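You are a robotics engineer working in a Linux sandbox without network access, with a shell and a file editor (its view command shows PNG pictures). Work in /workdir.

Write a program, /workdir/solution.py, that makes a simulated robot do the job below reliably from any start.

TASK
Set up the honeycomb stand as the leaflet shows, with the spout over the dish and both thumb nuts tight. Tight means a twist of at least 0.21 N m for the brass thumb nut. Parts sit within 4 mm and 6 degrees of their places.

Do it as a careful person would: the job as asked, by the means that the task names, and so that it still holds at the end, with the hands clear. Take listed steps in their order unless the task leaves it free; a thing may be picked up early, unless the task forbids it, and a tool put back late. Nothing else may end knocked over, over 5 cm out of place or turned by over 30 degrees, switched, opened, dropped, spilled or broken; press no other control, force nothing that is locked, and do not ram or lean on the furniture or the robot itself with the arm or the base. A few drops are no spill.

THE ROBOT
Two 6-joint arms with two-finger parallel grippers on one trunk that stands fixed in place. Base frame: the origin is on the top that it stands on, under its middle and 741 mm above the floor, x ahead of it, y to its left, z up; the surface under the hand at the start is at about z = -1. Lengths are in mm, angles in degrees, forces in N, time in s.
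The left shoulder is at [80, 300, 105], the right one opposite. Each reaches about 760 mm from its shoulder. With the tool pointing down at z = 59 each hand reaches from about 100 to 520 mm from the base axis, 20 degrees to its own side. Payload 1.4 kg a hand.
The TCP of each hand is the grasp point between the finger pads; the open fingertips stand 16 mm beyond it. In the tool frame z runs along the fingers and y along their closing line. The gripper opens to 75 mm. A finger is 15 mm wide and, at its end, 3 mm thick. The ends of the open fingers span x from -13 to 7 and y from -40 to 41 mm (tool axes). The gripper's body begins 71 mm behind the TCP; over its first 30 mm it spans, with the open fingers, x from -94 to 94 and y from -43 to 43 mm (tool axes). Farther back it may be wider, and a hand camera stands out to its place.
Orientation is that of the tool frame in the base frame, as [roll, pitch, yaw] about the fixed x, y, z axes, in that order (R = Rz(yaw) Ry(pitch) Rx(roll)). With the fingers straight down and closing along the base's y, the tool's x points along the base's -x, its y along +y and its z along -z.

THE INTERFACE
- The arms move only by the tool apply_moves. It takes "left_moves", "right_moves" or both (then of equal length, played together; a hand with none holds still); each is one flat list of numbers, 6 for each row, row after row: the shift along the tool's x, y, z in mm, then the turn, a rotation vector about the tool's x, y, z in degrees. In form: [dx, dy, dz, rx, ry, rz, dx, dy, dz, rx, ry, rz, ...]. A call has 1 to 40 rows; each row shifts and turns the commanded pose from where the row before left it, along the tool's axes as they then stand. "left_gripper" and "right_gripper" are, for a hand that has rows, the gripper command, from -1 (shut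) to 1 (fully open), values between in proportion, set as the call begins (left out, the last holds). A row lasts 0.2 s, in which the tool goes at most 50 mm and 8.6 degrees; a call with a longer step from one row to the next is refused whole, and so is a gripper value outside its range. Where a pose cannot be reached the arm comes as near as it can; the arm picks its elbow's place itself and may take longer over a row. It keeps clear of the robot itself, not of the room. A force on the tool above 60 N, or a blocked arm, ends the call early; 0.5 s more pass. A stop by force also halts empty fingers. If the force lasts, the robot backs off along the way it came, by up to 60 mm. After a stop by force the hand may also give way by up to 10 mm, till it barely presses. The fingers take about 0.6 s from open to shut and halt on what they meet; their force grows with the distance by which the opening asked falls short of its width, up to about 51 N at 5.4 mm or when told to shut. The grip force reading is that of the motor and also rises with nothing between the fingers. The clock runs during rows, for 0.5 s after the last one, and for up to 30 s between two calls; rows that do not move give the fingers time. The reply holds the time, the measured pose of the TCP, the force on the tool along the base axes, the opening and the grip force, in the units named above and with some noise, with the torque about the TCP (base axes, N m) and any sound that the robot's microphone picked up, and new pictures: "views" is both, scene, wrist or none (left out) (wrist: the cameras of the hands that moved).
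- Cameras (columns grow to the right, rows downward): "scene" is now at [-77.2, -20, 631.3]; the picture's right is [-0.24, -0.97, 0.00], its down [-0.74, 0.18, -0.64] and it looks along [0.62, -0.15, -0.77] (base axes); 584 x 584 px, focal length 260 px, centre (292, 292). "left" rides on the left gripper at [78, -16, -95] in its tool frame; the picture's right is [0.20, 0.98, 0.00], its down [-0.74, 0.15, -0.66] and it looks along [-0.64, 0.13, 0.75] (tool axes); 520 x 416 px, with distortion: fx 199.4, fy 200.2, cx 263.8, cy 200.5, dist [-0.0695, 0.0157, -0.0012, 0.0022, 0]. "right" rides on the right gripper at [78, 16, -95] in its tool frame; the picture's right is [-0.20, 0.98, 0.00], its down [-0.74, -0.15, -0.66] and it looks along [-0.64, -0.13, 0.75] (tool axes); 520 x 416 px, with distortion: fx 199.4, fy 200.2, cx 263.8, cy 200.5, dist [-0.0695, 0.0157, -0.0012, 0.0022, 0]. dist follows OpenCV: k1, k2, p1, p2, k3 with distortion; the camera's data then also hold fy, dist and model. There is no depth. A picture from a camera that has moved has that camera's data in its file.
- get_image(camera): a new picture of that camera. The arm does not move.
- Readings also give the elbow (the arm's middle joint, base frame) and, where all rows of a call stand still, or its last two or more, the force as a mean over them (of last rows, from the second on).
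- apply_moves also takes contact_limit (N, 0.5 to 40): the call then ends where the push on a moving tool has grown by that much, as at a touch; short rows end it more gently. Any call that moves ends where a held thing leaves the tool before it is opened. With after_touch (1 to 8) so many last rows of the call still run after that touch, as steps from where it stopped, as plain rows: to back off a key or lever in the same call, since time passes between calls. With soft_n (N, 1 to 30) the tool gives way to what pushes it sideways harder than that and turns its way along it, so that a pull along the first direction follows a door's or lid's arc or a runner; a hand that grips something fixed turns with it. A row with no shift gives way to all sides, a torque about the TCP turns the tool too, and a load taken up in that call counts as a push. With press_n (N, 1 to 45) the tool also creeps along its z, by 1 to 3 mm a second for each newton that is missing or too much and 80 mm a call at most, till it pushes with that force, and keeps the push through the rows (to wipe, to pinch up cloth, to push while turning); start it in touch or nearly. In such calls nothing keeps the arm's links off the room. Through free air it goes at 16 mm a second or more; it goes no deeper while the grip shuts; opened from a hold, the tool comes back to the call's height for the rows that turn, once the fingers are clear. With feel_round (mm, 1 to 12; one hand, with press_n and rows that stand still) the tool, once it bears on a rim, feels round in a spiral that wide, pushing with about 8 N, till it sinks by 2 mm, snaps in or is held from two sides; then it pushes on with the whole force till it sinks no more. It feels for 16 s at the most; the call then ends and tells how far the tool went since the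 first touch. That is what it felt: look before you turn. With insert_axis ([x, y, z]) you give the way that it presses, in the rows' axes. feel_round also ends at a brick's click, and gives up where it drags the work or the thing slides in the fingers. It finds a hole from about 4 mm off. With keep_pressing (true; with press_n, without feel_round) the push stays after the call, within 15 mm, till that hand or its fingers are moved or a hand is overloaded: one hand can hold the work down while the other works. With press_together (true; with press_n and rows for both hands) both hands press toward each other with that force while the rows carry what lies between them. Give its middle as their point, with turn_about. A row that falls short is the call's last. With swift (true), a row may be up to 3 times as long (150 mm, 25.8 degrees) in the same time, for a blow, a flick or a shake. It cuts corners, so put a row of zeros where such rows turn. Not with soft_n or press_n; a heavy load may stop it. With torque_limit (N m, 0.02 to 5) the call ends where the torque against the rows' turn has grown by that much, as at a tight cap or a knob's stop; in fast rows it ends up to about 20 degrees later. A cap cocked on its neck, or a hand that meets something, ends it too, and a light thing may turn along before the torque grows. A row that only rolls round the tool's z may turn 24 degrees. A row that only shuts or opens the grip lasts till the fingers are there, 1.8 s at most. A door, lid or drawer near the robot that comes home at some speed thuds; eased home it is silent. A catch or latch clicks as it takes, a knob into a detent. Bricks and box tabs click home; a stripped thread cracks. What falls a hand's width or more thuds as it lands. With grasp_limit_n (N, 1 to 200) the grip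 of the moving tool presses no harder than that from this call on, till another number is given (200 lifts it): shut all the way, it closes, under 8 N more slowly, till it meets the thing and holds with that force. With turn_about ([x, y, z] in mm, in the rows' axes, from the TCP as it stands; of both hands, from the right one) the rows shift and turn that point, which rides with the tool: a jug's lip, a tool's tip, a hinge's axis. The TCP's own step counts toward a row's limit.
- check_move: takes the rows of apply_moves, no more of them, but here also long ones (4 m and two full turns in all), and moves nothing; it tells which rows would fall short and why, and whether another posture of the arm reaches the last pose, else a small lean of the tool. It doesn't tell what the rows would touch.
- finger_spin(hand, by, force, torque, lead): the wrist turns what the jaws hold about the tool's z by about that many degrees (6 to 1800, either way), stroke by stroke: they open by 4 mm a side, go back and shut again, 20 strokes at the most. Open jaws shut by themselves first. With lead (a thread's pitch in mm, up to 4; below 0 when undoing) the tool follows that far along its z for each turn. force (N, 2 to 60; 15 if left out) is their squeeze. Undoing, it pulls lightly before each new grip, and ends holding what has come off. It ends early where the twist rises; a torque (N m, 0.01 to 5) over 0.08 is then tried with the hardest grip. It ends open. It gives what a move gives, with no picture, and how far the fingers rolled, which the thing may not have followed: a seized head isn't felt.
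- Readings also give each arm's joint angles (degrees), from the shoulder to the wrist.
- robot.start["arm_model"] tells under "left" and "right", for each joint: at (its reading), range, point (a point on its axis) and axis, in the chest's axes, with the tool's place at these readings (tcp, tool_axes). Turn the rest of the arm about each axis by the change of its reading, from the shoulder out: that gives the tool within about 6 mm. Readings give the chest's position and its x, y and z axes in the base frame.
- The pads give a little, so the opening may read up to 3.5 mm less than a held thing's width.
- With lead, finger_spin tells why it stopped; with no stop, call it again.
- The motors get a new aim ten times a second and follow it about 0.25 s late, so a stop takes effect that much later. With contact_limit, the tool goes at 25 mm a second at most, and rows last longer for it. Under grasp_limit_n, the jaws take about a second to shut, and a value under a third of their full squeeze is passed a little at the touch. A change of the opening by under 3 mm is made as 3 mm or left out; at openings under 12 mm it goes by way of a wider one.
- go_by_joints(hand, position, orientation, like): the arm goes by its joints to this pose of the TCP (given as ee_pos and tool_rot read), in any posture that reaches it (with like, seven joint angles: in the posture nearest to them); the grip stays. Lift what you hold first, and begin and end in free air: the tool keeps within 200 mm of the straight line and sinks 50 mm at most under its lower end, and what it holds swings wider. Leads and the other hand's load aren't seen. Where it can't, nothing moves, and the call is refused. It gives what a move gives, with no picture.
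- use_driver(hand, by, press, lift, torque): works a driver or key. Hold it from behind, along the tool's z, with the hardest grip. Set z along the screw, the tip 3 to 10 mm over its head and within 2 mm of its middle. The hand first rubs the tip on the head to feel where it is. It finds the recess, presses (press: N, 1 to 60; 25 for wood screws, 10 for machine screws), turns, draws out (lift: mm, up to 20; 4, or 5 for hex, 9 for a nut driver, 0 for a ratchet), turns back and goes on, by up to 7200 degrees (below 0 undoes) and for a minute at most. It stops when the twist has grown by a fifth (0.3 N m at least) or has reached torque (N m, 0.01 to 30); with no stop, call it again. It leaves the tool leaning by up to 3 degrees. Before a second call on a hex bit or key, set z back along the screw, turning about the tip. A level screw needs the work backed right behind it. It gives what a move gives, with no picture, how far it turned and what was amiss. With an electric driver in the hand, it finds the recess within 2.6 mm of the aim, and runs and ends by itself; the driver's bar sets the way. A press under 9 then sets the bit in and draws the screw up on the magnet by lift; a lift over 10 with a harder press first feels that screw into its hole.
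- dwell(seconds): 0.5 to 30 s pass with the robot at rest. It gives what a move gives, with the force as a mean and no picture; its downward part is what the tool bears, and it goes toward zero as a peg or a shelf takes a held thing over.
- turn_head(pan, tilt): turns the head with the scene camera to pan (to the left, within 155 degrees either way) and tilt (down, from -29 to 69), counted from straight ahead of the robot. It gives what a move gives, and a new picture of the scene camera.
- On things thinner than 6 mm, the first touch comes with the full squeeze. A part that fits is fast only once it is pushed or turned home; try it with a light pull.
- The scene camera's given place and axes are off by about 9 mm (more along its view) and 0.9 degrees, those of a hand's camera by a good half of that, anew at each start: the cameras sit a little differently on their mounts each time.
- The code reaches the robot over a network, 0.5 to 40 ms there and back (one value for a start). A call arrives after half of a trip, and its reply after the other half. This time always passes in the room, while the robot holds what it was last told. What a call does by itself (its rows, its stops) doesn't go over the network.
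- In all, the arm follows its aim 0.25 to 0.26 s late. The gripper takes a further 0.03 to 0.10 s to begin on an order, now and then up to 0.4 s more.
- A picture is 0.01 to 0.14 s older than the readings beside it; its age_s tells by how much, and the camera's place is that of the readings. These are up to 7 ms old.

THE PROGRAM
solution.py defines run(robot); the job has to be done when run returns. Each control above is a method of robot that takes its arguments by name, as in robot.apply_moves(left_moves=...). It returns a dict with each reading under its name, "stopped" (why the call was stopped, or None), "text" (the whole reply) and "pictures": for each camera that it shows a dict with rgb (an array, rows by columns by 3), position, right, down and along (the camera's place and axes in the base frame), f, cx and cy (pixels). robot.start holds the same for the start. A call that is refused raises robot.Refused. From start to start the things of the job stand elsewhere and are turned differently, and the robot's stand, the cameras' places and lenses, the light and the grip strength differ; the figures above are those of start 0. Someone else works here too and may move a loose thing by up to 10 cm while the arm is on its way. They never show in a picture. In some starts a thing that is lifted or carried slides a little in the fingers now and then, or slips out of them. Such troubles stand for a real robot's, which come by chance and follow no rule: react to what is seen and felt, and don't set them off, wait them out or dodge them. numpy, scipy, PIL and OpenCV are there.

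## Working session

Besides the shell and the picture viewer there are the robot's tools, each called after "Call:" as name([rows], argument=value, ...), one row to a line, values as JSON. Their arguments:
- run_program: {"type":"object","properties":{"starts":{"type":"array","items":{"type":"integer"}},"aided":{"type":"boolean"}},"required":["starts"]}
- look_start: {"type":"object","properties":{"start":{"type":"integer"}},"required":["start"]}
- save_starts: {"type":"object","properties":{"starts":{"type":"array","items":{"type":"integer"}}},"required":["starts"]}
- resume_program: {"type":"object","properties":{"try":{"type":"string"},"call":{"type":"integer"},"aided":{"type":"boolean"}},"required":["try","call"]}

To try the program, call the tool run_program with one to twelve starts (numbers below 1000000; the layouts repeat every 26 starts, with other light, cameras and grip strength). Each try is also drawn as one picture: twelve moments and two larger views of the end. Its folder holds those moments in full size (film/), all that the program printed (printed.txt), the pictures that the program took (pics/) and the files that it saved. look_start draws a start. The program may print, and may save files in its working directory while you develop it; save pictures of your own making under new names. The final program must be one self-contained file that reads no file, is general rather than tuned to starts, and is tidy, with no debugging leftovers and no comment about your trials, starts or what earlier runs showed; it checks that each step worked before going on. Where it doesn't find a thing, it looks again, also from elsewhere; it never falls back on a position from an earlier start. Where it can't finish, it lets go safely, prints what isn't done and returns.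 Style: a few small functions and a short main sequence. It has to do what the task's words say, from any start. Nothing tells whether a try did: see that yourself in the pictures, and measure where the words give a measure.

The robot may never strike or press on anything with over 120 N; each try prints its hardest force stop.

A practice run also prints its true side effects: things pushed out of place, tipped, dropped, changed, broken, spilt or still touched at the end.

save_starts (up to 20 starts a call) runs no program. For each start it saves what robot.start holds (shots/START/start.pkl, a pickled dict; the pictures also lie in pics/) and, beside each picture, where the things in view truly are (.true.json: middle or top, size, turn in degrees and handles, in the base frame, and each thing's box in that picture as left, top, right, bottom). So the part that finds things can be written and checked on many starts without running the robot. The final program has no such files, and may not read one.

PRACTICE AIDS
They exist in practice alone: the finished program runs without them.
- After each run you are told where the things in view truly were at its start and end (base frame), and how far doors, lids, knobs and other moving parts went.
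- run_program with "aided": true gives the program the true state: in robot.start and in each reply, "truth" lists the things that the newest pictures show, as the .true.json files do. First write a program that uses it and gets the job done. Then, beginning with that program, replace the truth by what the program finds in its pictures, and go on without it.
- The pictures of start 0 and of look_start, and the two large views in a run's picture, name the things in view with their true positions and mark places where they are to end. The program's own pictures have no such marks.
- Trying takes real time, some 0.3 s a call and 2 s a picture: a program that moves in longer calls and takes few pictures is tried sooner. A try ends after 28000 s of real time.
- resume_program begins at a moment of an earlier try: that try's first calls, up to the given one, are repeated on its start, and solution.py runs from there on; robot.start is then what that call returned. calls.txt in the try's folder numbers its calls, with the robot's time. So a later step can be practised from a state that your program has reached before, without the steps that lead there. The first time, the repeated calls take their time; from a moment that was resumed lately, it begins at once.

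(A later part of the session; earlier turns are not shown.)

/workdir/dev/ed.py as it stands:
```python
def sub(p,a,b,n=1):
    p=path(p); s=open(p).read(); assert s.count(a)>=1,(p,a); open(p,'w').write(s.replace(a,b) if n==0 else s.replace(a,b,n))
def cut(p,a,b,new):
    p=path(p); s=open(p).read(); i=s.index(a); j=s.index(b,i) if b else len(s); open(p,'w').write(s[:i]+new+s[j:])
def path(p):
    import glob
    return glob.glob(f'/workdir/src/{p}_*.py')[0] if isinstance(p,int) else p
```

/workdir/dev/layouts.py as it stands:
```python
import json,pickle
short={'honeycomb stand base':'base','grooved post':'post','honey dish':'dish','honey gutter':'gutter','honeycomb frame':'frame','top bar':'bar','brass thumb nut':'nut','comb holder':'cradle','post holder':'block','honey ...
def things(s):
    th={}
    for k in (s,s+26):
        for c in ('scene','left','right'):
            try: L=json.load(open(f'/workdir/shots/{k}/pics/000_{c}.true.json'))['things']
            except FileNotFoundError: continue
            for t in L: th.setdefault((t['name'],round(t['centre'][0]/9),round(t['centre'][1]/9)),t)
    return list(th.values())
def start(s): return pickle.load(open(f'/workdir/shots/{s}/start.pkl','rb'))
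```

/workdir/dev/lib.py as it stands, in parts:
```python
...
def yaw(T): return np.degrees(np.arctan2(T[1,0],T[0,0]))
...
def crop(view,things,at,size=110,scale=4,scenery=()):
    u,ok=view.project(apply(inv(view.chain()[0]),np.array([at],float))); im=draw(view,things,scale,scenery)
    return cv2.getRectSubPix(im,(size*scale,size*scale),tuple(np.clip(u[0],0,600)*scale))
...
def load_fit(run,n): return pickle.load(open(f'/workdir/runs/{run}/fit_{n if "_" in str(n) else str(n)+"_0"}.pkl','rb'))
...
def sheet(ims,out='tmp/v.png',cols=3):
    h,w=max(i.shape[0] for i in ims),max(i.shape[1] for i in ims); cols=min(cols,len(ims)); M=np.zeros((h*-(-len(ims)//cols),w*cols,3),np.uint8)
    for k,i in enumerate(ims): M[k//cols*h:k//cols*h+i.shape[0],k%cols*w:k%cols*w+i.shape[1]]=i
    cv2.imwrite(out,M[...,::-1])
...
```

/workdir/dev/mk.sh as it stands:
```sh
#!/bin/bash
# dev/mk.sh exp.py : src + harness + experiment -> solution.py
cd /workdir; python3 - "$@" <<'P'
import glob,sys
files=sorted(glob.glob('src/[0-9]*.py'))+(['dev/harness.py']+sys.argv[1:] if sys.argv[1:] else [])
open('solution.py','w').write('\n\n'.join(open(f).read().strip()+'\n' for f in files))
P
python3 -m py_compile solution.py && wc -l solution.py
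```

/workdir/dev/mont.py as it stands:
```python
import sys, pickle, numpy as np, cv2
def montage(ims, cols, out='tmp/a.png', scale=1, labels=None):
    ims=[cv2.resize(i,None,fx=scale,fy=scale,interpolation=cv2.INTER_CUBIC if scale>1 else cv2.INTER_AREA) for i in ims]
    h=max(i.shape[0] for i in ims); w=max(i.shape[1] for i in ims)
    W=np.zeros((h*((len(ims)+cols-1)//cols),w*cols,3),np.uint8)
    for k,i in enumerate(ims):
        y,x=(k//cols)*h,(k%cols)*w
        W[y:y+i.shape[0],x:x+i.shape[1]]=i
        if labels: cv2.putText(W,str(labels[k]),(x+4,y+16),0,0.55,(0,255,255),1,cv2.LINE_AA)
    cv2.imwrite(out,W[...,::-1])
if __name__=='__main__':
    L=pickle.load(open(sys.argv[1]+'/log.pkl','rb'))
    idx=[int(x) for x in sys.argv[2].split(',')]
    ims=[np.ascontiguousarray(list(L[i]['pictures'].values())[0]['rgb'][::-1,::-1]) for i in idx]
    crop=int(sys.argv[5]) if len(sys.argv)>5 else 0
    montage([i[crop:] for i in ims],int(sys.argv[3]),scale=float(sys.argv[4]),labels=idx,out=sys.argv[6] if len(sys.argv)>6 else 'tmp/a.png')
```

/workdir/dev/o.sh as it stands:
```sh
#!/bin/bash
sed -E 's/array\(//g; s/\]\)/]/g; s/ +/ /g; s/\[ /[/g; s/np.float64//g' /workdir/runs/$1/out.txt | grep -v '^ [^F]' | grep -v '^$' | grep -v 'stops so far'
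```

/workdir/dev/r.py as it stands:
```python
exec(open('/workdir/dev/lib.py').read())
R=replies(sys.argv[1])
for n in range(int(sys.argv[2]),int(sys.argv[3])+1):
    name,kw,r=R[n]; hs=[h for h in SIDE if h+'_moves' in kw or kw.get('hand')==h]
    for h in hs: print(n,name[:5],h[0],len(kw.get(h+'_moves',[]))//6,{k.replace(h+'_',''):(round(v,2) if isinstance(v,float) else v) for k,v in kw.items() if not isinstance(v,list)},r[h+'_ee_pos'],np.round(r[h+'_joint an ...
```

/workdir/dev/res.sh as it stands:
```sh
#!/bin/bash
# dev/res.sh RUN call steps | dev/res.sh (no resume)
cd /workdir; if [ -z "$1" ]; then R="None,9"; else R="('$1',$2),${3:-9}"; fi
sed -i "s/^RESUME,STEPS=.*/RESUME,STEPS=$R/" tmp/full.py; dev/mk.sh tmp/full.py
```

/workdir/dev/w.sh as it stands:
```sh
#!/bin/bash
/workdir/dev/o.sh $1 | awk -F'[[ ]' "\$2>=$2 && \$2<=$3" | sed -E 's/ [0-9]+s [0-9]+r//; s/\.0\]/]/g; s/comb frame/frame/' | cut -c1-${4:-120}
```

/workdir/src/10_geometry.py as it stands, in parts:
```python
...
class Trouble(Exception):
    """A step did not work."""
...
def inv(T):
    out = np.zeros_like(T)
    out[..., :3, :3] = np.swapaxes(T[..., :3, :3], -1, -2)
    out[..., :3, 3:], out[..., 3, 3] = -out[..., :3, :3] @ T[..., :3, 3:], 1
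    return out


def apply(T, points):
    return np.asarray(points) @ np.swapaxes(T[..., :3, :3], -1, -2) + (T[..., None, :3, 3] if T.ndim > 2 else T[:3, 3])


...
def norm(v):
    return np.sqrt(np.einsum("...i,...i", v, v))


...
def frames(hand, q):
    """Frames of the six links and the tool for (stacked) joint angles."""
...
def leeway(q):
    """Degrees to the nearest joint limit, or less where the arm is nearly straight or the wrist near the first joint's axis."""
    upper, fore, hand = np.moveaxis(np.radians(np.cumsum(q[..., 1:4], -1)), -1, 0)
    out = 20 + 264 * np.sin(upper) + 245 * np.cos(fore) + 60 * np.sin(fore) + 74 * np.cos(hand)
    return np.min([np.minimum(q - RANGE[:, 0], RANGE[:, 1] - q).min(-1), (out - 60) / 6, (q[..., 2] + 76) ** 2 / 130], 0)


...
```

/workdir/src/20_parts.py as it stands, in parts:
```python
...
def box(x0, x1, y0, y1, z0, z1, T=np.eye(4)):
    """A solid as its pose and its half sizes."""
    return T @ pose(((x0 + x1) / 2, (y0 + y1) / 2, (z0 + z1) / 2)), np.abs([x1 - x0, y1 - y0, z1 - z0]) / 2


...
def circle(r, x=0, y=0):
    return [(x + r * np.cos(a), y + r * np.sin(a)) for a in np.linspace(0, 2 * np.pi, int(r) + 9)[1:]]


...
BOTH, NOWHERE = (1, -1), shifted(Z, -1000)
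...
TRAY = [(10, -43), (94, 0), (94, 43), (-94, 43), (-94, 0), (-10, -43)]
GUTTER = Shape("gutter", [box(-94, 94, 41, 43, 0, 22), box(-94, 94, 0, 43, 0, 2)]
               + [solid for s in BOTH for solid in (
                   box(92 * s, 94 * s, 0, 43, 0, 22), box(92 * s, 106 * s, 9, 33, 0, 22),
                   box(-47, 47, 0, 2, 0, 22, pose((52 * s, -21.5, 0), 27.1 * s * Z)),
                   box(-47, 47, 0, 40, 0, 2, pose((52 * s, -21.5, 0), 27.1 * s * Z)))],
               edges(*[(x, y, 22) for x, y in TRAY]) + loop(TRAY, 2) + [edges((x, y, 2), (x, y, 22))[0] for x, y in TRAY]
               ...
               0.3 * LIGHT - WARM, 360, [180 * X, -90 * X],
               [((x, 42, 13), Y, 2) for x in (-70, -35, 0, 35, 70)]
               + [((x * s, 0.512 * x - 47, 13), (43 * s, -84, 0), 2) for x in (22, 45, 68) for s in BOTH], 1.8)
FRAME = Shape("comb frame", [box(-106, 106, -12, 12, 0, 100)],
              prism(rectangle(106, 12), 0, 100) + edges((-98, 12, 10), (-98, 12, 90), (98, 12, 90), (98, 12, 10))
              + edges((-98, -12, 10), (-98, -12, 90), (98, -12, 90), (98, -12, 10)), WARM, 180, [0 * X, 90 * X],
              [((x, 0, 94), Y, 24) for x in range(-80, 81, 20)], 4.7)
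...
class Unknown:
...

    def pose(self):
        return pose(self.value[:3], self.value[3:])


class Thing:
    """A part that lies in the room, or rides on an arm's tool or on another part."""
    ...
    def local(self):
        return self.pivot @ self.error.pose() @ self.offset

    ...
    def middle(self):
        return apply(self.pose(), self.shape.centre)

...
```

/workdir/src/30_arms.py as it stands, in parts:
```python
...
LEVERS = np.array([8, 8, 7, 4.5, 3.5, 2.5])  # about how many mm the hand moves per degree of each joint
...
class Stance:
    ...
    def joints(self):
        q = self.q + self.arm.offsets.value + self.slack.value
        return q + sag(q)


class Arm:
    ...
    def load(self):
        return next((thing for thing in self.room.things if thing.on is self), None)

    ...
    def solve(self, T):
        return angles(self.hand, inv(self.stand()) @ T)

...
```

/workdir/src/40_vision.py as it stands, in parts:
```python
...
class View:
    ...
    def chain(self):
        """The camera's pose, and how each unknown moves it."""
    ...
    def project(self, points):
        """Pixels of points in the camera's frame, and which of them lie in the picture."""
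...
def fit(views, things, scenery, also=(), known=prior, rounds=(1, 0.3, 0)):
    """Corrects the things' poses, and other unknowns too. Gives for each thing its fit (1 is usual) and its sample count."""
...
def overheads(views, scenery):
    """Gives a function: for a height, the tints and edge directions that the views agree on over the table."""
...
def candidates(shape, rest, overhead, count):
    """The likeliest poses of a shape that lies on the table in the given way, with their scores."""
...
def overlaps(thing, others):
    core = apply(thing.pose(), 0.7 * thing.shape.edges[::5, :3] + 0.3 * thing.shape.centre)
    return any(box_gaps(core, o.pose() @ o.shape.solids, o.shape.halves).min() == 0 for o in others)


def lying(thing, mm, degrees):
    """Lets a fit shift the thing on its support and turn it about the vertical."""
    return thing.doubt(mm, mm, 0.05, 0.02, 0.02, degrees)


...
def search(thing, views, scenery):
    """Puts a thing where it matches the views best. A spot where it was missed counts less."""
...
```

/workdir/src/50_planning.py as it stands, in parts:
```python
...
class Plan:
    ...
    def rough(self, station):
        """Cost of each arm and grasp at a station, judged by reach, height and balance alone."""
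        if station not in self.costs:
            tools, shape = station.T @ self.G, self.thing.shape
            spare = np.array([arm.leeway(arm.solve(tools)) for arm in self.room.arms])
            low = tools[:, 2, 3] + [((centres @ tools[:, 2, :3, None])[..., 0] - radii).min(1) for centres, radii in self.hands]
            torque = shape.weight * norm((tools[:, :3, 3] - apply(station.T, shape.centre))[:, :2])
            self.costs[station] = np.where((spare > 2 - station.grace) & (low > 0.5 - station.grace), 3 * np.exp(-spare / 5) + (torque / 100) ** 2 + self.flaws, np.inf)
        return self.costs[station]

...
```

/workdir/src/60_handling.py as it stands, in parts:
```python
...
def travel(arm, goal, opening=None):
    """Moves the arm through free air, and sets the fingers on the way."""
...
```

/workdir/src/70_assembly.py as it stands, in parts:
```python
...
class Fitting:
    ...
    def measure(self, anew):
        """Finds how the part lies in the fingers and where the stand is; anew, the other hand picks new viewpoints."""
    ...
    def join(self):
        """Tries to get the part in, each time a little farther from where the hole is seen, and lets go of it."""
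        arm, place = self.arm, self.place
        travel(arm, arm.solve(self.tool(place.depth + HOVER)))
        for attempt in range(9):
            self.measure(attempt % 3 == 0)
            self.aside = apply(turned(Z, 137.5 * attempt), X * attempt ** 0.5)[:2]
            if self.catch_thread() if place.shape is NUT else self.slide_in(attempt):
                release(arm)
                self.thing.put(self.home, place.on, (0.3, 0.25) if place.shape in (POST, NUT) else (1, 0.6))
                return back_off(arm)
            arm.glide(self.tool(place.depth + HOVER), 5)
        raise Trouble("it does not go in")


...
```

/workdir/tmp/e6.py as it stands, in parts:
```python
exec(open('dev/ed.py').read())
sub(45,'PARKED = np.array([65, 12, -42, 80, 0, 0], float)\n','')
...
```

```bash
cd /workdir && python3 - <<'E'
exec(open('dev/lib.py').read())
ims=[]
for run,n in (('029_start117','272_0'),('029_start117','190_0'),('029_start117','183_0'),('028_start111','244_0')):
    room,views,things,tr,res=load_fit(run,n); v=views[0]; T=inv(v.chain()[0])@things[0].chain(v)[0]
    im=cv2.resize(np.uint8(255*(v.rgb/255.)**.7),None,fx=3,fy=3,interpolation=cv2.INTER_CUBIC)
    pts=[(x,y,z) for x,y in [(s*92,y) for s in BOTH for y in (2,20,41)]+[(x,41) for x in (-60,-30,0,30,60)]+[(s*x,.512*x-46) for s in BOTH for x in (10,50)] for z in (2,7,12,17)]
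    for p,u in zip(pts,v.project(apply(T,np.array(pts,float)))[0]): cv2.circle(im,tuple(np.rint((u+.5)*3-.5).astype(int).tolist()),2,{2:(255,0,0),7:(255,255,0),12:(0,255,0),17:(0,255,255)}[p[2]],-1)
    c=v.project(apply(T,GUTTER.points))[0]; c=(c.min(0)+c.max(0))/2
    ims.append(cv2.getRectSubPix(im,(760,640),tuple(c*3)))
sheet(ims,cols=2)
E
```

```text
(no output)
```

View /workdir/tmp/v.png

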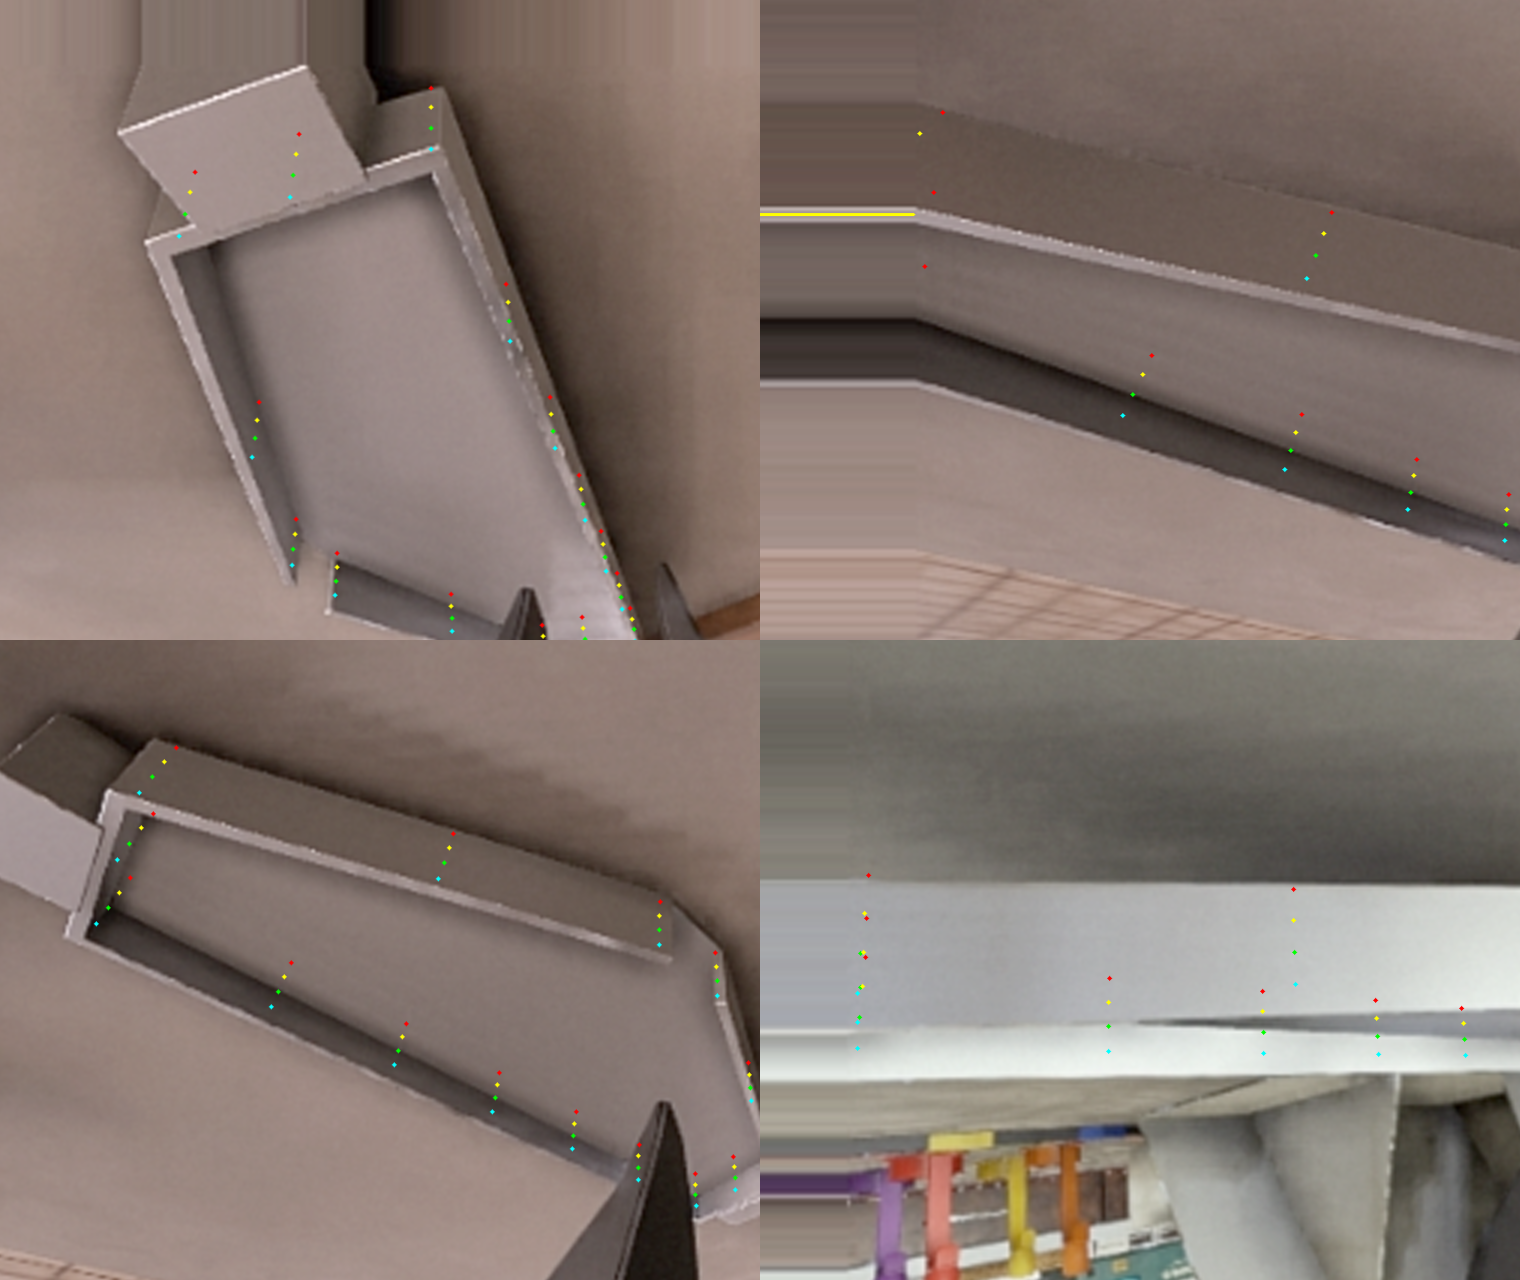

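```bash
cd /workdir && python3 - <<'E'
exec(open('dev/ed.py').read())
sub(20,"box(-94, 94, 0, 43, 0, 2)]","box(-94, 94, 0, 43, 0, 9)]")
sub(20,"box(-47, 47, 0, 40, 0, 2,","box(-47, 47, 0, 40, 0, 3,")
sub(20,"[((x, 42, 13), Y, 2)","[((x, 42, 19.5), Y, 2)")
sub(20,"0.512 * x - 47, 13)","0.512 * x - 47, 12.5 + 0.04 * x)")
sub(30,'''    def pose(self):
        return self.frames(self.stance.joints())[6]
''','''    def worry(self, q):
        """What speaks against a posture: the limits and the mishaps that are near it."""
        return 3 * np.exp(-np.abs(self.leeway(q)) / 5) + sum(3 * np.exp(-norm((q - bad) * LEVERS) / 80) for bad in self.mishaps)

    def pose(self):
        return self.frames(self.stance.joints())[6]
''')
sub(50,"""            spare = np.array([arm.leeway(arm.solve(tools)) for arm in self.room.arms])
""","""            spare, worry = np.stack([(arm.leeway(q), arm.worry(q)) for arm in self.room.arms for q in [arm.solve(tools)]], 1)
""")
sub(50,"""            self.costs[station] = np.where((spare > 2 - station.grace) & (low > 0.5 - station.grace), 3 * np.exp(-spare / 5) + (torque / 100) ** 2 + self.flaws, np.inf)
""","""            possible = (spare > 2 - station.grace) & (low > 0.5 - station.grace)
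            self.costs[station] = np.where(possible, worry + (torque / 100) ** 2 + self.flaws, np.inf)
""")
E
dev/w.sh 029_start125 225 250; python3 dev/r.py 029_start125 240 248 | cut -c1-200; dev/w.sh 029_start119 240 270;python3 dev/r.py 029_start119 263 266 | cut -c1-200; ls runs/029_start125/fit_2[34]*; python3 - <<'E'
exec(open('dev/lib.py').read())
room,views,(groups,)=pickle.load(open(f'runs/024_start6/survey_386.pkl','rb')); at=(390,-51,20)
vs=sorted([v for v in views if v.project(apply(inv(v.chain()[0]),np.array([at],float)))[1][0]],key=lambda v:norm(v.chain()[0][:3,3]-at))[:3]
ims=[crop(v,[],at,170,3) for v in vs]
room,views,(groups,)=pickle.load(open(f'runs/029_start125/survey_299.pkl','rb')); at=(565,198,25)
vs=sorted([v for v in views if v.project(apply(inv(v.chain()[0]),np.array([at],float)))[1][0]],key=lambda v:norm(v.chain()[0][:3,3]-at))[:3]
sheet(ims+[crop(v,[],at,170,3) for v in vs])
E
```

```text
[228] conf base 2 [1] [0.0 1.3 0] 0.0
[228] conf gutter 2 [0.8] [-1.9 -0.5 1.8] 0.5
[228] IN [2.6 1.2 -0.4] [-0.6 9.2 86]y-1t0 
[232] insp 2 0.8 [0.6 0.9 -1.0 3.6 -0.2 -0.5] [-0.7 8.2 86]y-1t3
[232] checkpoint frame
[237] conf frame 1 [1] [0.5 3.5 0] 0.5
[244] conf frame 1 [1] [5.3 0.4 -2.9] 1.0
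[244] took right 23.6 [-24.0 0.1 101.9]
[245] STOP stopped in row 7 (right hand): the held thing left the tool; the commanded pose is now the measured one
[245] TEXT stopped in row 7 (right hand): the held thing left the tool; the commanded pose is now the measured one
[246] PRINT frame: stopped in row 7 (right hand): the held thing left the tool; the commanded pose is now the measured o
240 apply r 1 {} [498.1, 182.7, 110.7] [41, 55, 0, 47, 23, 56, -22] F [-3.6, -2.6, -0.7] w 47.5 0.0  
241 apply r 1 {'grasp_limit_n': 200, 'gripper': -1.0} [498.5, 183.0, 111.5] [41, 55, 0, 46, 24, 56, -22] F [-0.8, -1.0, 0.4] w 23.6 60.0  
242 apply r 7 {} [499.1, 183.0, 152.5] [41, 56, 0, 35, 32, 56, -22] F [-3.5, -2.7, -6.1] w 23.6 60.5  
243 apply r 1 {} [497.5, 181.7, 142.8] [41, 58, 0, 33, 35, 56, -22] F [5.6, 4.2, -3.1] w 23.6 59.3  
244 apply r 1 {'views': 'wrist'} [497.7, 181.4, 140.1] [41, 58, 0, 33, 35, 56, -22] F [1.3, 0.9, -3.7] w 23.6 60.1  
245 apply r 25 {} [475.2, 185.9, 281.0] [41, 47, 0, 33, 29, 50, -21] F [1.7, 0.8, 1.0] w 0.0 34.3 stopped in row 7 (right hand): the held thing left the tool; 
246 go_by r 0 {'hand': 'right'} [476.0, 186.2, 279.3] [41, 47, 0, 33, 28, 50, -21] F [1.1, 1.1, 0.5] w 0.0 34.7  
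247 apply r 25 {} [590.0, -360.5, 313.4] [-12, 29, 0, 41, 53, 70, -11] F [0.7, 0.1, 0.3] w 0.0 34.9  
248 apply r 25 {} [222.8, -643.9, 332.9] [-65, 11, 0, 48, 78, 89, -1] F [1.0, -1.0, -0.1] w 0.0 34.5  
[243] conf frame 1 [1.5] [0.7 -0.5 -1.8] 0.5
[243] took left 23.9 [-0.0 0.2 92.1]
[255] conf frame 2 [1.1] [-0.8 0.5 0] 0.0
[255] put down
[259] conf frame 1 [1.1] [3.9 -1.2 -0] 0.3
[264] STOP stopped in row 7 (right hand): the held thing left the tool; the commanded pose is now the measured one
[264] TEXT stopped in row 7 (right hand): the held thing left the tool; the commanded pose is now the measured one
[265] PRINT frame: stopped in row 7 (right hand): the held thing left the tool; the commanded pose is now the measured o
263 apply r 1 {'grasp_limit_n': 200, 'gripper': -1.0} [158.4, 184.2, 107.7] [82, 24, 0, 86, 31, 105, 21] F [-0.7, -1.8, 0.1] w 23.7 50.8  
264 apply r 7 {} [164.3, 194.6, 155.0] [81, 23, 0, 78, 36, 105, 20] F [-0.5, -0.2, 0.1] w 0.0 39.5 stopped in row 7 (right hand): the held thing left the tool; 
265 go_by r 0 {'hand': 'right'} [164.6, 193.5, 153.2] [81, 23, 0, 78, 37, 105, 20] F [-0.5, 0.4, -0.3] w 0.0 39.4  
266 apply r 26 {} [496.3, -188.7, 253.4] [16, 16, 0, 64, 59, 99, 11] F [-0.3, 0.0, -1.5] w 0.0 39.3  
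runs/029_start125/fit_232_0.pkl
runs/029_start125/fit_237_0.pkl
runs/029_start125/fit_244_0.pkl
```

View /workdir/tmp/v.png

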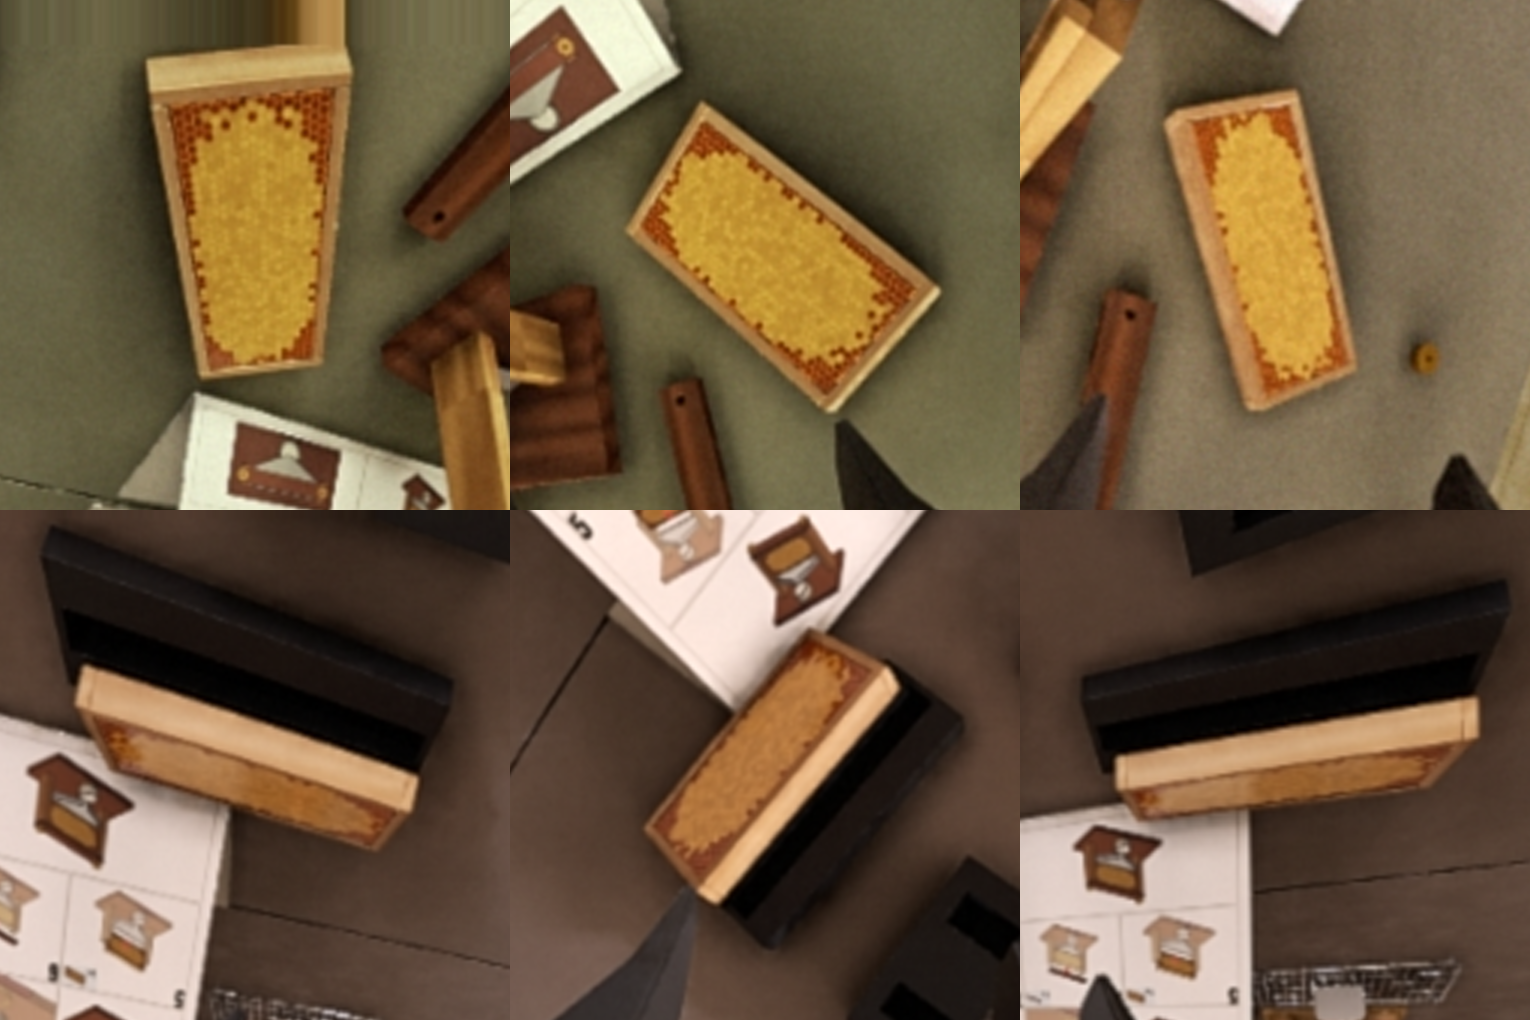

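```bash
cd /workdir && cat > tmp/sl2.py <<'E'
import re,glob,collections
rows=collections.defaultdict(list)
for f in sorted(glob.glob('runs/02[3-9]*/out.txt')+glob.glob('runs/0[3-9]*/out.txt')):
    run=f.split('/')[1].replace('start',''); cur=None; name=None; k=0
    for l in open(f):
        m=re.match(r'\[(\d+) (\d+)s \d+r\] +(.*)',l)
        if not m: continue
        n,t,s=int(m[1]),int(m[2]),m[3]
        c=re.match(r'conf (.*?) (\d) \[(.*?)\] \[(.*?)\] (\S+)',s)
        if c and c[1]!='base':
            name=c[1]; last=c
            d=[float(v) for v in c[4].split()]
            if cur and c[2] in '34' and (sum(v*v for v in d)>36 or float(c[5])>6): print('   slide',run,n,name,d,c[5])
        if s.startswith('took'):
            k+=1; cur=dict(run=run,n=n,t=t,g=re.search(r'\[(.*)\]',s)[1],w=s.split()[2],lost=None,d=last[4]); rows[name].append(cur)
        if 'PRINT' in s and 'left the tool' in s:
            print(run,n,'grasp#',k,name,cur and (cur['g'],cur['w'],cur['d'],t-cur['t']),s.split('stopped in')[1][:8]); cur=None
        if s.startswith(('IN','put down')): cur=None
for k,v in rows.items(): print(k,len(v))
print(sorted(round(float(c['g'].split()[2])) for c in rows['comb frame']))
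E
python3 tmp/sl2.py
```

```text
023_0 308 grasp# 9 top bar ('4.6 0.5 17.4', '35.1', '2.6 0.6 0.1', 6)  row 15 
023_0 632 grasp# 12 thumb nut None  row 8 (
   slide 023_12 407 top bar [6.8, -0.0, 2.8] 0.4
   slide 023_15 153 post [-9.7, 2.1, 0.9] 3.9
   slide 023_22 129 post [-7.8, 1.4, 7.5] 2.9
   slide 023_22 340 comb frame [-8.8, -0.6, 2.2] 1.9
023_7 504 grasp# 11 thumb nut ('-2.0 2.4 15.9', '27.0', '0.8 -1.2 -3.9', 4)  row 6 (
   slide 024_10 75 dish [4.8, -0.6, -3.9] 3.6
024_10 100 grasp# 2 post ('0.5 -0.5 179.3', '45.8', '1.3 0.5 -0.9', 6)  row 13 
   slide 024_10 191 post [-5.9, -1.5, 7.2] 1.6
   slide 024_16 106 post [-0.6, -0.4, 6.3] 3.8
024_16 253 grasp# 7 comb frame None  row 5 (
   slide 024_22 107 post [-5.9, 1.2, 5.7] 2.4
   slide 024_22 307 gutter [-4.5, -0.9, 7.7] 2.1
   slide 024_22 355 gutter [-19.1, -1.4, -4.6] 3.0
024_4 484 grasp# 10 comb frame ('18.1 -0.0 93.2', '23.8', '0.7 0.5 -2.0', 4)  row 7 (
   slide 024_4 675 comb frame [0.8, 0.5, 6.6] 2.5
   slide 025_2 74 dish [1.9, -0.5, -0.8] 6.7
   slide 025_4 262 comb frame [4.5, -0.3, 5.9] 0.7
025_4 873 grasp# 22 thumb nut None  row 6 (
025_5 429 grasp# 8 thumb nut ('-4.1 0.1 17.4', '27.1', '1.1 0.3 -2.1', 4)  row 11 
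   slide 025_6 223 post [2.6, -3.5, -2.2] 7.1
027_19 486 grasp# 8 thumb nut ('-0.1 -8.0 17.6', '25.3', '-1.5 -0.1 0.6', 3)  row 5 (
   slide 027_20 231 post [11.3, -0.1, 1.7] 1.0
027_21 208 grasp# 5 gutter ('16.6 -36.1 25.7', '2.0', '1.2 -2.1 3.5', 3)  row 7 (
   slide 027_21 279 gutter [8.1, 2.2, 1.4] 4.0
   slide 027_21 324 comb frame [6.0, -0.3, 2.2] 1.1
027_21 574 grasp# 11 thumb nut ('-0.6 4.8 19.8', '26.9', '-0.7 -0.7 0.4', 21)  row 21 
   slide 027_59 109 post [-5.9, -1.4, 5.3] 1.3
   slide 027_59 161 post [-4.0, -1.4, 6.2] 2.7
   slide 027_59 567 thumb nut [11.1, 0.5, 2.5] 1.7
   slide 027_64 304 top bar [3.6, -0.4, 7.2] 2.7
   slide 027_69 308 top bar [8.1, -0.6, -6.5] 4.7
   slide 027_76 221 gutter [6.2, 1.2, -7.2] 2.9
028_102 214 grasp# 5 gutter None  row 7 (
   slide 028_105 148 post [5.9, -3.5, -5.4] 6.8
028_105 384 grasp# 8 thumb nut ('0.1 5.4 17.9', '25.6', '-0.9 -0.1 -0.8', 4)  row 7 (
   slide 028_106 254 gutter [2.2, 1.4, -8.5] 4.7
   slide 028_106 298 comb frame [-6.7, -0.4, -4.0] 0.2
   slide 028_113 212 gutter [3.8, 0.1, -3.1] 6.5
   slide 028_116 77 dish [4.5, 0.7, -2.4] 10.7
028_99 68 grasp# 1 thumb nut ('-0.2 -2.8 20.3', '26.2', '-0.8 0.2 0.2', 4)  row 6 (
   slide 028_99 300 comb frame [2.6, -0.8, -5.8] 1.3
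   slide 029_107 281 comb frame [7.0, -1.3, -4.2] 2.3
029_109 165 grasp# 4 gutter ('15.2 -36.8 26.3', '2.2', '0.4 -1.9 4.4', 5)  row 16 
   slide 029_114 76 dish [3.6, 0.3, 1.9] 15.6
   slide 029_114 163 post [-23.9, 1.6, 35.7] 10.5
   slide 029_118 227 post [6.2, 0.0, 3.1] 0.5
029_119 265 grasp# 7 comb frame None  row 7 (
029_119 544 grasp# 10 thumb nut None  row 6 (
   slide 029_121 279 gutter [13.5, -0.5, 4.0] 2.3
   slide 029_122 200 gutter [6.0, -0.1, 4.1] 1.2
029_122 472 grasp# 10 thumb nut ('-0.3 6.6 18.3', '25.6', '-0.2 0.3 0.3', 5)  row 12 
029_125 246 grasp# 6 comb frame ('-24.0 0.1 101.9', '23.6', '5.3 0.4 -2.9', 4)  row 7 (
dish 62
post 187
gutter 101
comb frame 108
top bar 78
thumb nut 160
[87, 87, 89, 90, 90, 90, 90, 90, 90, 90, 90, 91, 92, 92, 92, 92, 92, 92, 92, 92, 93, 93, 93, 93, 93, 93, 93, 93, 93, 93, 93, 93, 93, 93, 93, 93, 93, 93, 93, 93, 93, 93, 93, 93, 94, 94, 94, 94, 94, 94, 94, 94, 94, 94, 94, 94, 94, 94, 94, 94, 95, 95, 95, 95, 95, 95, 95, 95, 95, 96, 96, 96, 96, 96, 96, 96, 96, 96, 96, 96, 97, 97, 97, 97, 97, 97, 97, 97, 97, 98, 98, 98, 99, 99, 99, 100, 100, 101, 101, 101, 102, 102, 102, 104, 104, 105, 106, 106]
```

```bash
cd /workdir && cat > tmp/rs3.py <<'E'
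exec(open('dev/lib.py').read())
room,views,(groups,)=pickle.load(open(f'runs/029_start125/survey_299.pkl','rb')); t=groups[0][0]
known=[x for x in room.things if x is not t]
ov=overheads(views,known)
for rest in FRAME.rests[1:]:
    for s,T in candidates(FRAME,rest,ov,4):
        tr=lying(Thing(FRAME,T),4,4); print(round(float(s),2),tr.middle().round(),round(yaw(T)),[k.shape.name for k in known if overlaps(tr,[k])],fit(views,[tr],known))
E
python3 tmp/rs3.py; dev/w.sh 029_start114 130 205; dev/w.sh 029_start118 140 192; dev/w.sh 029_start120 245 280; dev/w.sh 029_start121 55 95
```

```text
0.58 [272.   4.  50.] 7 ['base'] (array([0.43]), array([1370]))
0.56 [300.   8.  50.] 7 ['base'] (array([0.41]), array([1371]))
0.56 [240.   0.  50.] 7 ['base'] (array([0.41]), array([1298]))
0.51 [212.  -4.  50.] 7 ['base'] (array([0.35]), array([1342]))
0.48 [568. 208.  12.] 75 ['leaflet', 'comb holder'] (array([0.45]), array([1197]))
0.42 [568. 204.  12.] -101 ['leaflet', 'comb holder'] (array([0.39]), array([1411]))
0.36 [564. 180.  12.] 82 ['leaflet', 'comb holder'] (array([0.43]), array([1198]))
0.34 [576. 236.  12.] 75 ['leaflet', 'comb holder'] (array([0.39]), array([1287]))
[130] settled [-0.0 -0.5 24.6] [109.9 28.5 136]y179t0
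[134] conf base 2 [1] [0.1 0.3 0] 0.0
[134] conf post 2 [0.9] [0.2 -0.0 -0.4] 0.1
[134] IN [0.8 -0.8 2.4] [111.0 29.4 113]y-180t1 
[138] insp 2 0.8 [1.4 -0.2 1.8 0.2 0.1 0.5] [110.8 27.4 113]y-180t0
[138] checkpoint post
[143] conf post 2 [0.9] [-0.6 0.4 0] 0.1
[143] top 2 [0.3 71]
[143] top 2 [1.0 63]
[146] conf post 1 [0.9] [-1.2 0.3 0] 1.1
[153] conf post 1 [1.1] [1.7 -0.5 -2.1] 0.7
[153] took left 45.4 [-4.5 -0.4 126.8]
[163] conf base 4 [1] [0.4 -2.2 -0] 0.2
[163] conf post 4 [1] [-23.9 1.6 35.7] 10.5
[169] settled [-1.3 -11.3 21.9] [-106.5 21.4 132]y-2t7 [110.9 28.4 113]y-180t0
[169] notin [-1.3 -11.3 21.9] [-106.5 21.4 132]y-2t7 [110.9 28.4 113]y-180t0 
[171] conf base 2 [0.9] [0.0 0.3 -0] 0.0
[171] conf post 2 [1.1] [8.1 -0.5 0.7] 7.8
[177] settled [2.6 -17.3 22.7] [-108.0 16.5 134]y-1t3 [110.9 28.4 113]y-180t0
[177] notin [2.6 -17.3 22.7] [-108.0 16.5 134]y-1t3 [110.9 28.4 113]y-180t0 
[179] conf base 2 [1] [-0.2 0.4 -0] 0.0
[179] conf post 2 [1] [-0.1 -0.0 0.1] 0.2
[185] settled [3.3 -17.0 22.2] [-107.0 16.4 133]y-1t2 [110.9 28.4 113]y-180t0
[185] notin [3.3 -17.0 22.2] [-107.0 16.4 133]y-1t2 [110.9 28.4 113]y-180t0 
[193] conf base 4 [1] [-0.0 -0.6 -0] 0.1
[193] conf post 4 [1] [-0.4 0.2 0.2] 0.1
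[199] settled [4.1 -18.2 23.5] [-106.0 16.3 135]y-1t3 [110.9 28.4 113]y-180t0
[199] notin [4.1 -18.2 23.5] [-106.0 16.3 135]y-1t3 [110.9 28.4 113]y-180t0 
[199] PRINT post: out of reach
[200] checkpoint post
[204] conf post 2 [1.1] [0.2 -0.3 -0.3] 0.5
[141] insp 2 1.2 [1.0 -0.3 1.6 -0.4 -1.1 -1.1] [-0.0 -41.3 44]y-64t0
[141] checkpoint post
[149] conf post 2 [1.1] [0.2 -0.1 0] 0.1
[149] top 2 [0.8 21]
[149] top 2 [0.0 20]
[151] TEXT left hand out of reach, approached as far as the arm can: row 11 (row 11: the arm would meet the robot's body
[152] PRINT post: out of reach
[157] checkpoint post
[161] conf post 2 [1.1] [1.7 1.9 0] 0.0
[161] top 2 [0.8 28]
[161] top 2 [0.3 25]
[164] conf post 1 [1.1] [-2.9 -0.0 0] 0.5
[171] conf post 1 [1.2] [-0.4 -0.1 -1.5] 0.8
[171] took left 21.6 [-0.3 -14.6 89.7]
[177] conf post 2 [1.2] [0.0 0.1 -0.1] 0.3
[187] conf post 1 [1.2] [5.2 0.7 -3.5] 2.2
[187] took right 21.3 [1.0 -9.0 134.5]
[187] PRINT post: no free path
[251] wiggle True [2.0 0.2 3.7] [-0.1 9.2 84]y0t5
[253] conf base 2 [1.3] [-0.8 -1.1 -0] 0.2
[253] conf gutter 2 [1.2] [3.2 0.5 3.1] 5.6
[253] IN [1.0 2.8 0.6] [-0.1 9.2 84]y0t6 
[257] insp 2 1.0 [-0.8 0.8 -1.5 5.7 -0.1 0.3] [-0.1 9.2 84]y0t6
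[257] checkpoint frame
[262] conf frame 1 [1.1] [-0.6 -0.1 0] 0.2
[269] conf frame 1 [1] [-0.2 -0.6 -0.1] 0.2
[269] took left 23.8 [0.1 0.6 93.8]
[271] PRINT frame: no free path
[271] checkpoint frame
[275] conf frame 2 [1] [10.0 0.2 -4.7] 4.6
[55] checkpoint dish
[59] conf dish 1 [1.2] [-0.8 1.8 0] 2.0
[66] conf dish 1 [0.9] [0.3 0.9 -2.8] 3.5
[66] took right 57.4 [-0.3 -1.6 25.4]
[77] conf base 4 [1.4] [-0.4 0.0 -0] 0.1
[77] conf dish 4 [1.1] [-0.3 -0.5 0.8] 3.7
[78] settled [-0.1 -0.5 13] [0.0 -41.7 56]y29t1
[81] conf base 2 [1.6] [-0.5 1.3 0] 0.1
[81] conf dish 2 [0.5] [0.0 0.0 0] 0.0
[81] PRINT dish: the dish is not where it was
[82] checkpoint dish
[92] conf base 4 [1.3] [-0.2 -1.4 -0] 0.0
[92] conf dish 4 [1.2] [0.3 -0.7 0.2] 3.1
```

```bash
cd /workdir && python3 - <<'E'
exec(open('dev/ed.py').read())
sub(70,'''        arm, place = self.arm, self.place
        travel(arm''','''        arm, place, pinch = self.arm, self.place, inv(self.thing.local())[:3, 3]
        travel(arm''')
sub(70,'''            self.measure(attempt % 3 == 0)
''','''            self.measure(attempt % 3 == 0)
            if norm(apply(self.thing.local(), pinch)) > 15:
                raise Trouble("it slid in the fingers")
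''')
E
(timeout 570 python3 tmp/plan.py 0 1 2 3 4 5 6 7 8 9 10 11 12 > tmp/p1.txt 2>&1 &); timeout 570 python3 tmp/plan.py 24 21 13 14 15 16 17 18 19 20 22 23 25 > tmp/p2.txt; sleep 5; cat tmp/p1.txt tmp/p2.txt | grep -oE '^[0-9]+ |tter[^|]*|FAIL' | tr '\n' ' '; dev/res.sh
```

```text
0  tter R^L c9  1  tter R c6  2  tter R^L c11  3  tter R c3  4  tter R^L c11  5  tter R c3  6  tter R_L c12  7  tter R c3  8  tter R c3  9  tter R^L c9  10  tter R_R c10  11  tter R c10  12  tter R c5  24  tter R_L c11  FAIL 21  tter R c3  13  tter R_L c15  14  tter R_L c11  15  tter R c3  16  tter R_L c9  17  tter R_L c9  18  tter R_L c9  19  tter R c9  20  tter R c5  22  tter R c5  23  tter R_L^R c17  25  tter R_L c9  1788 solution.py
```

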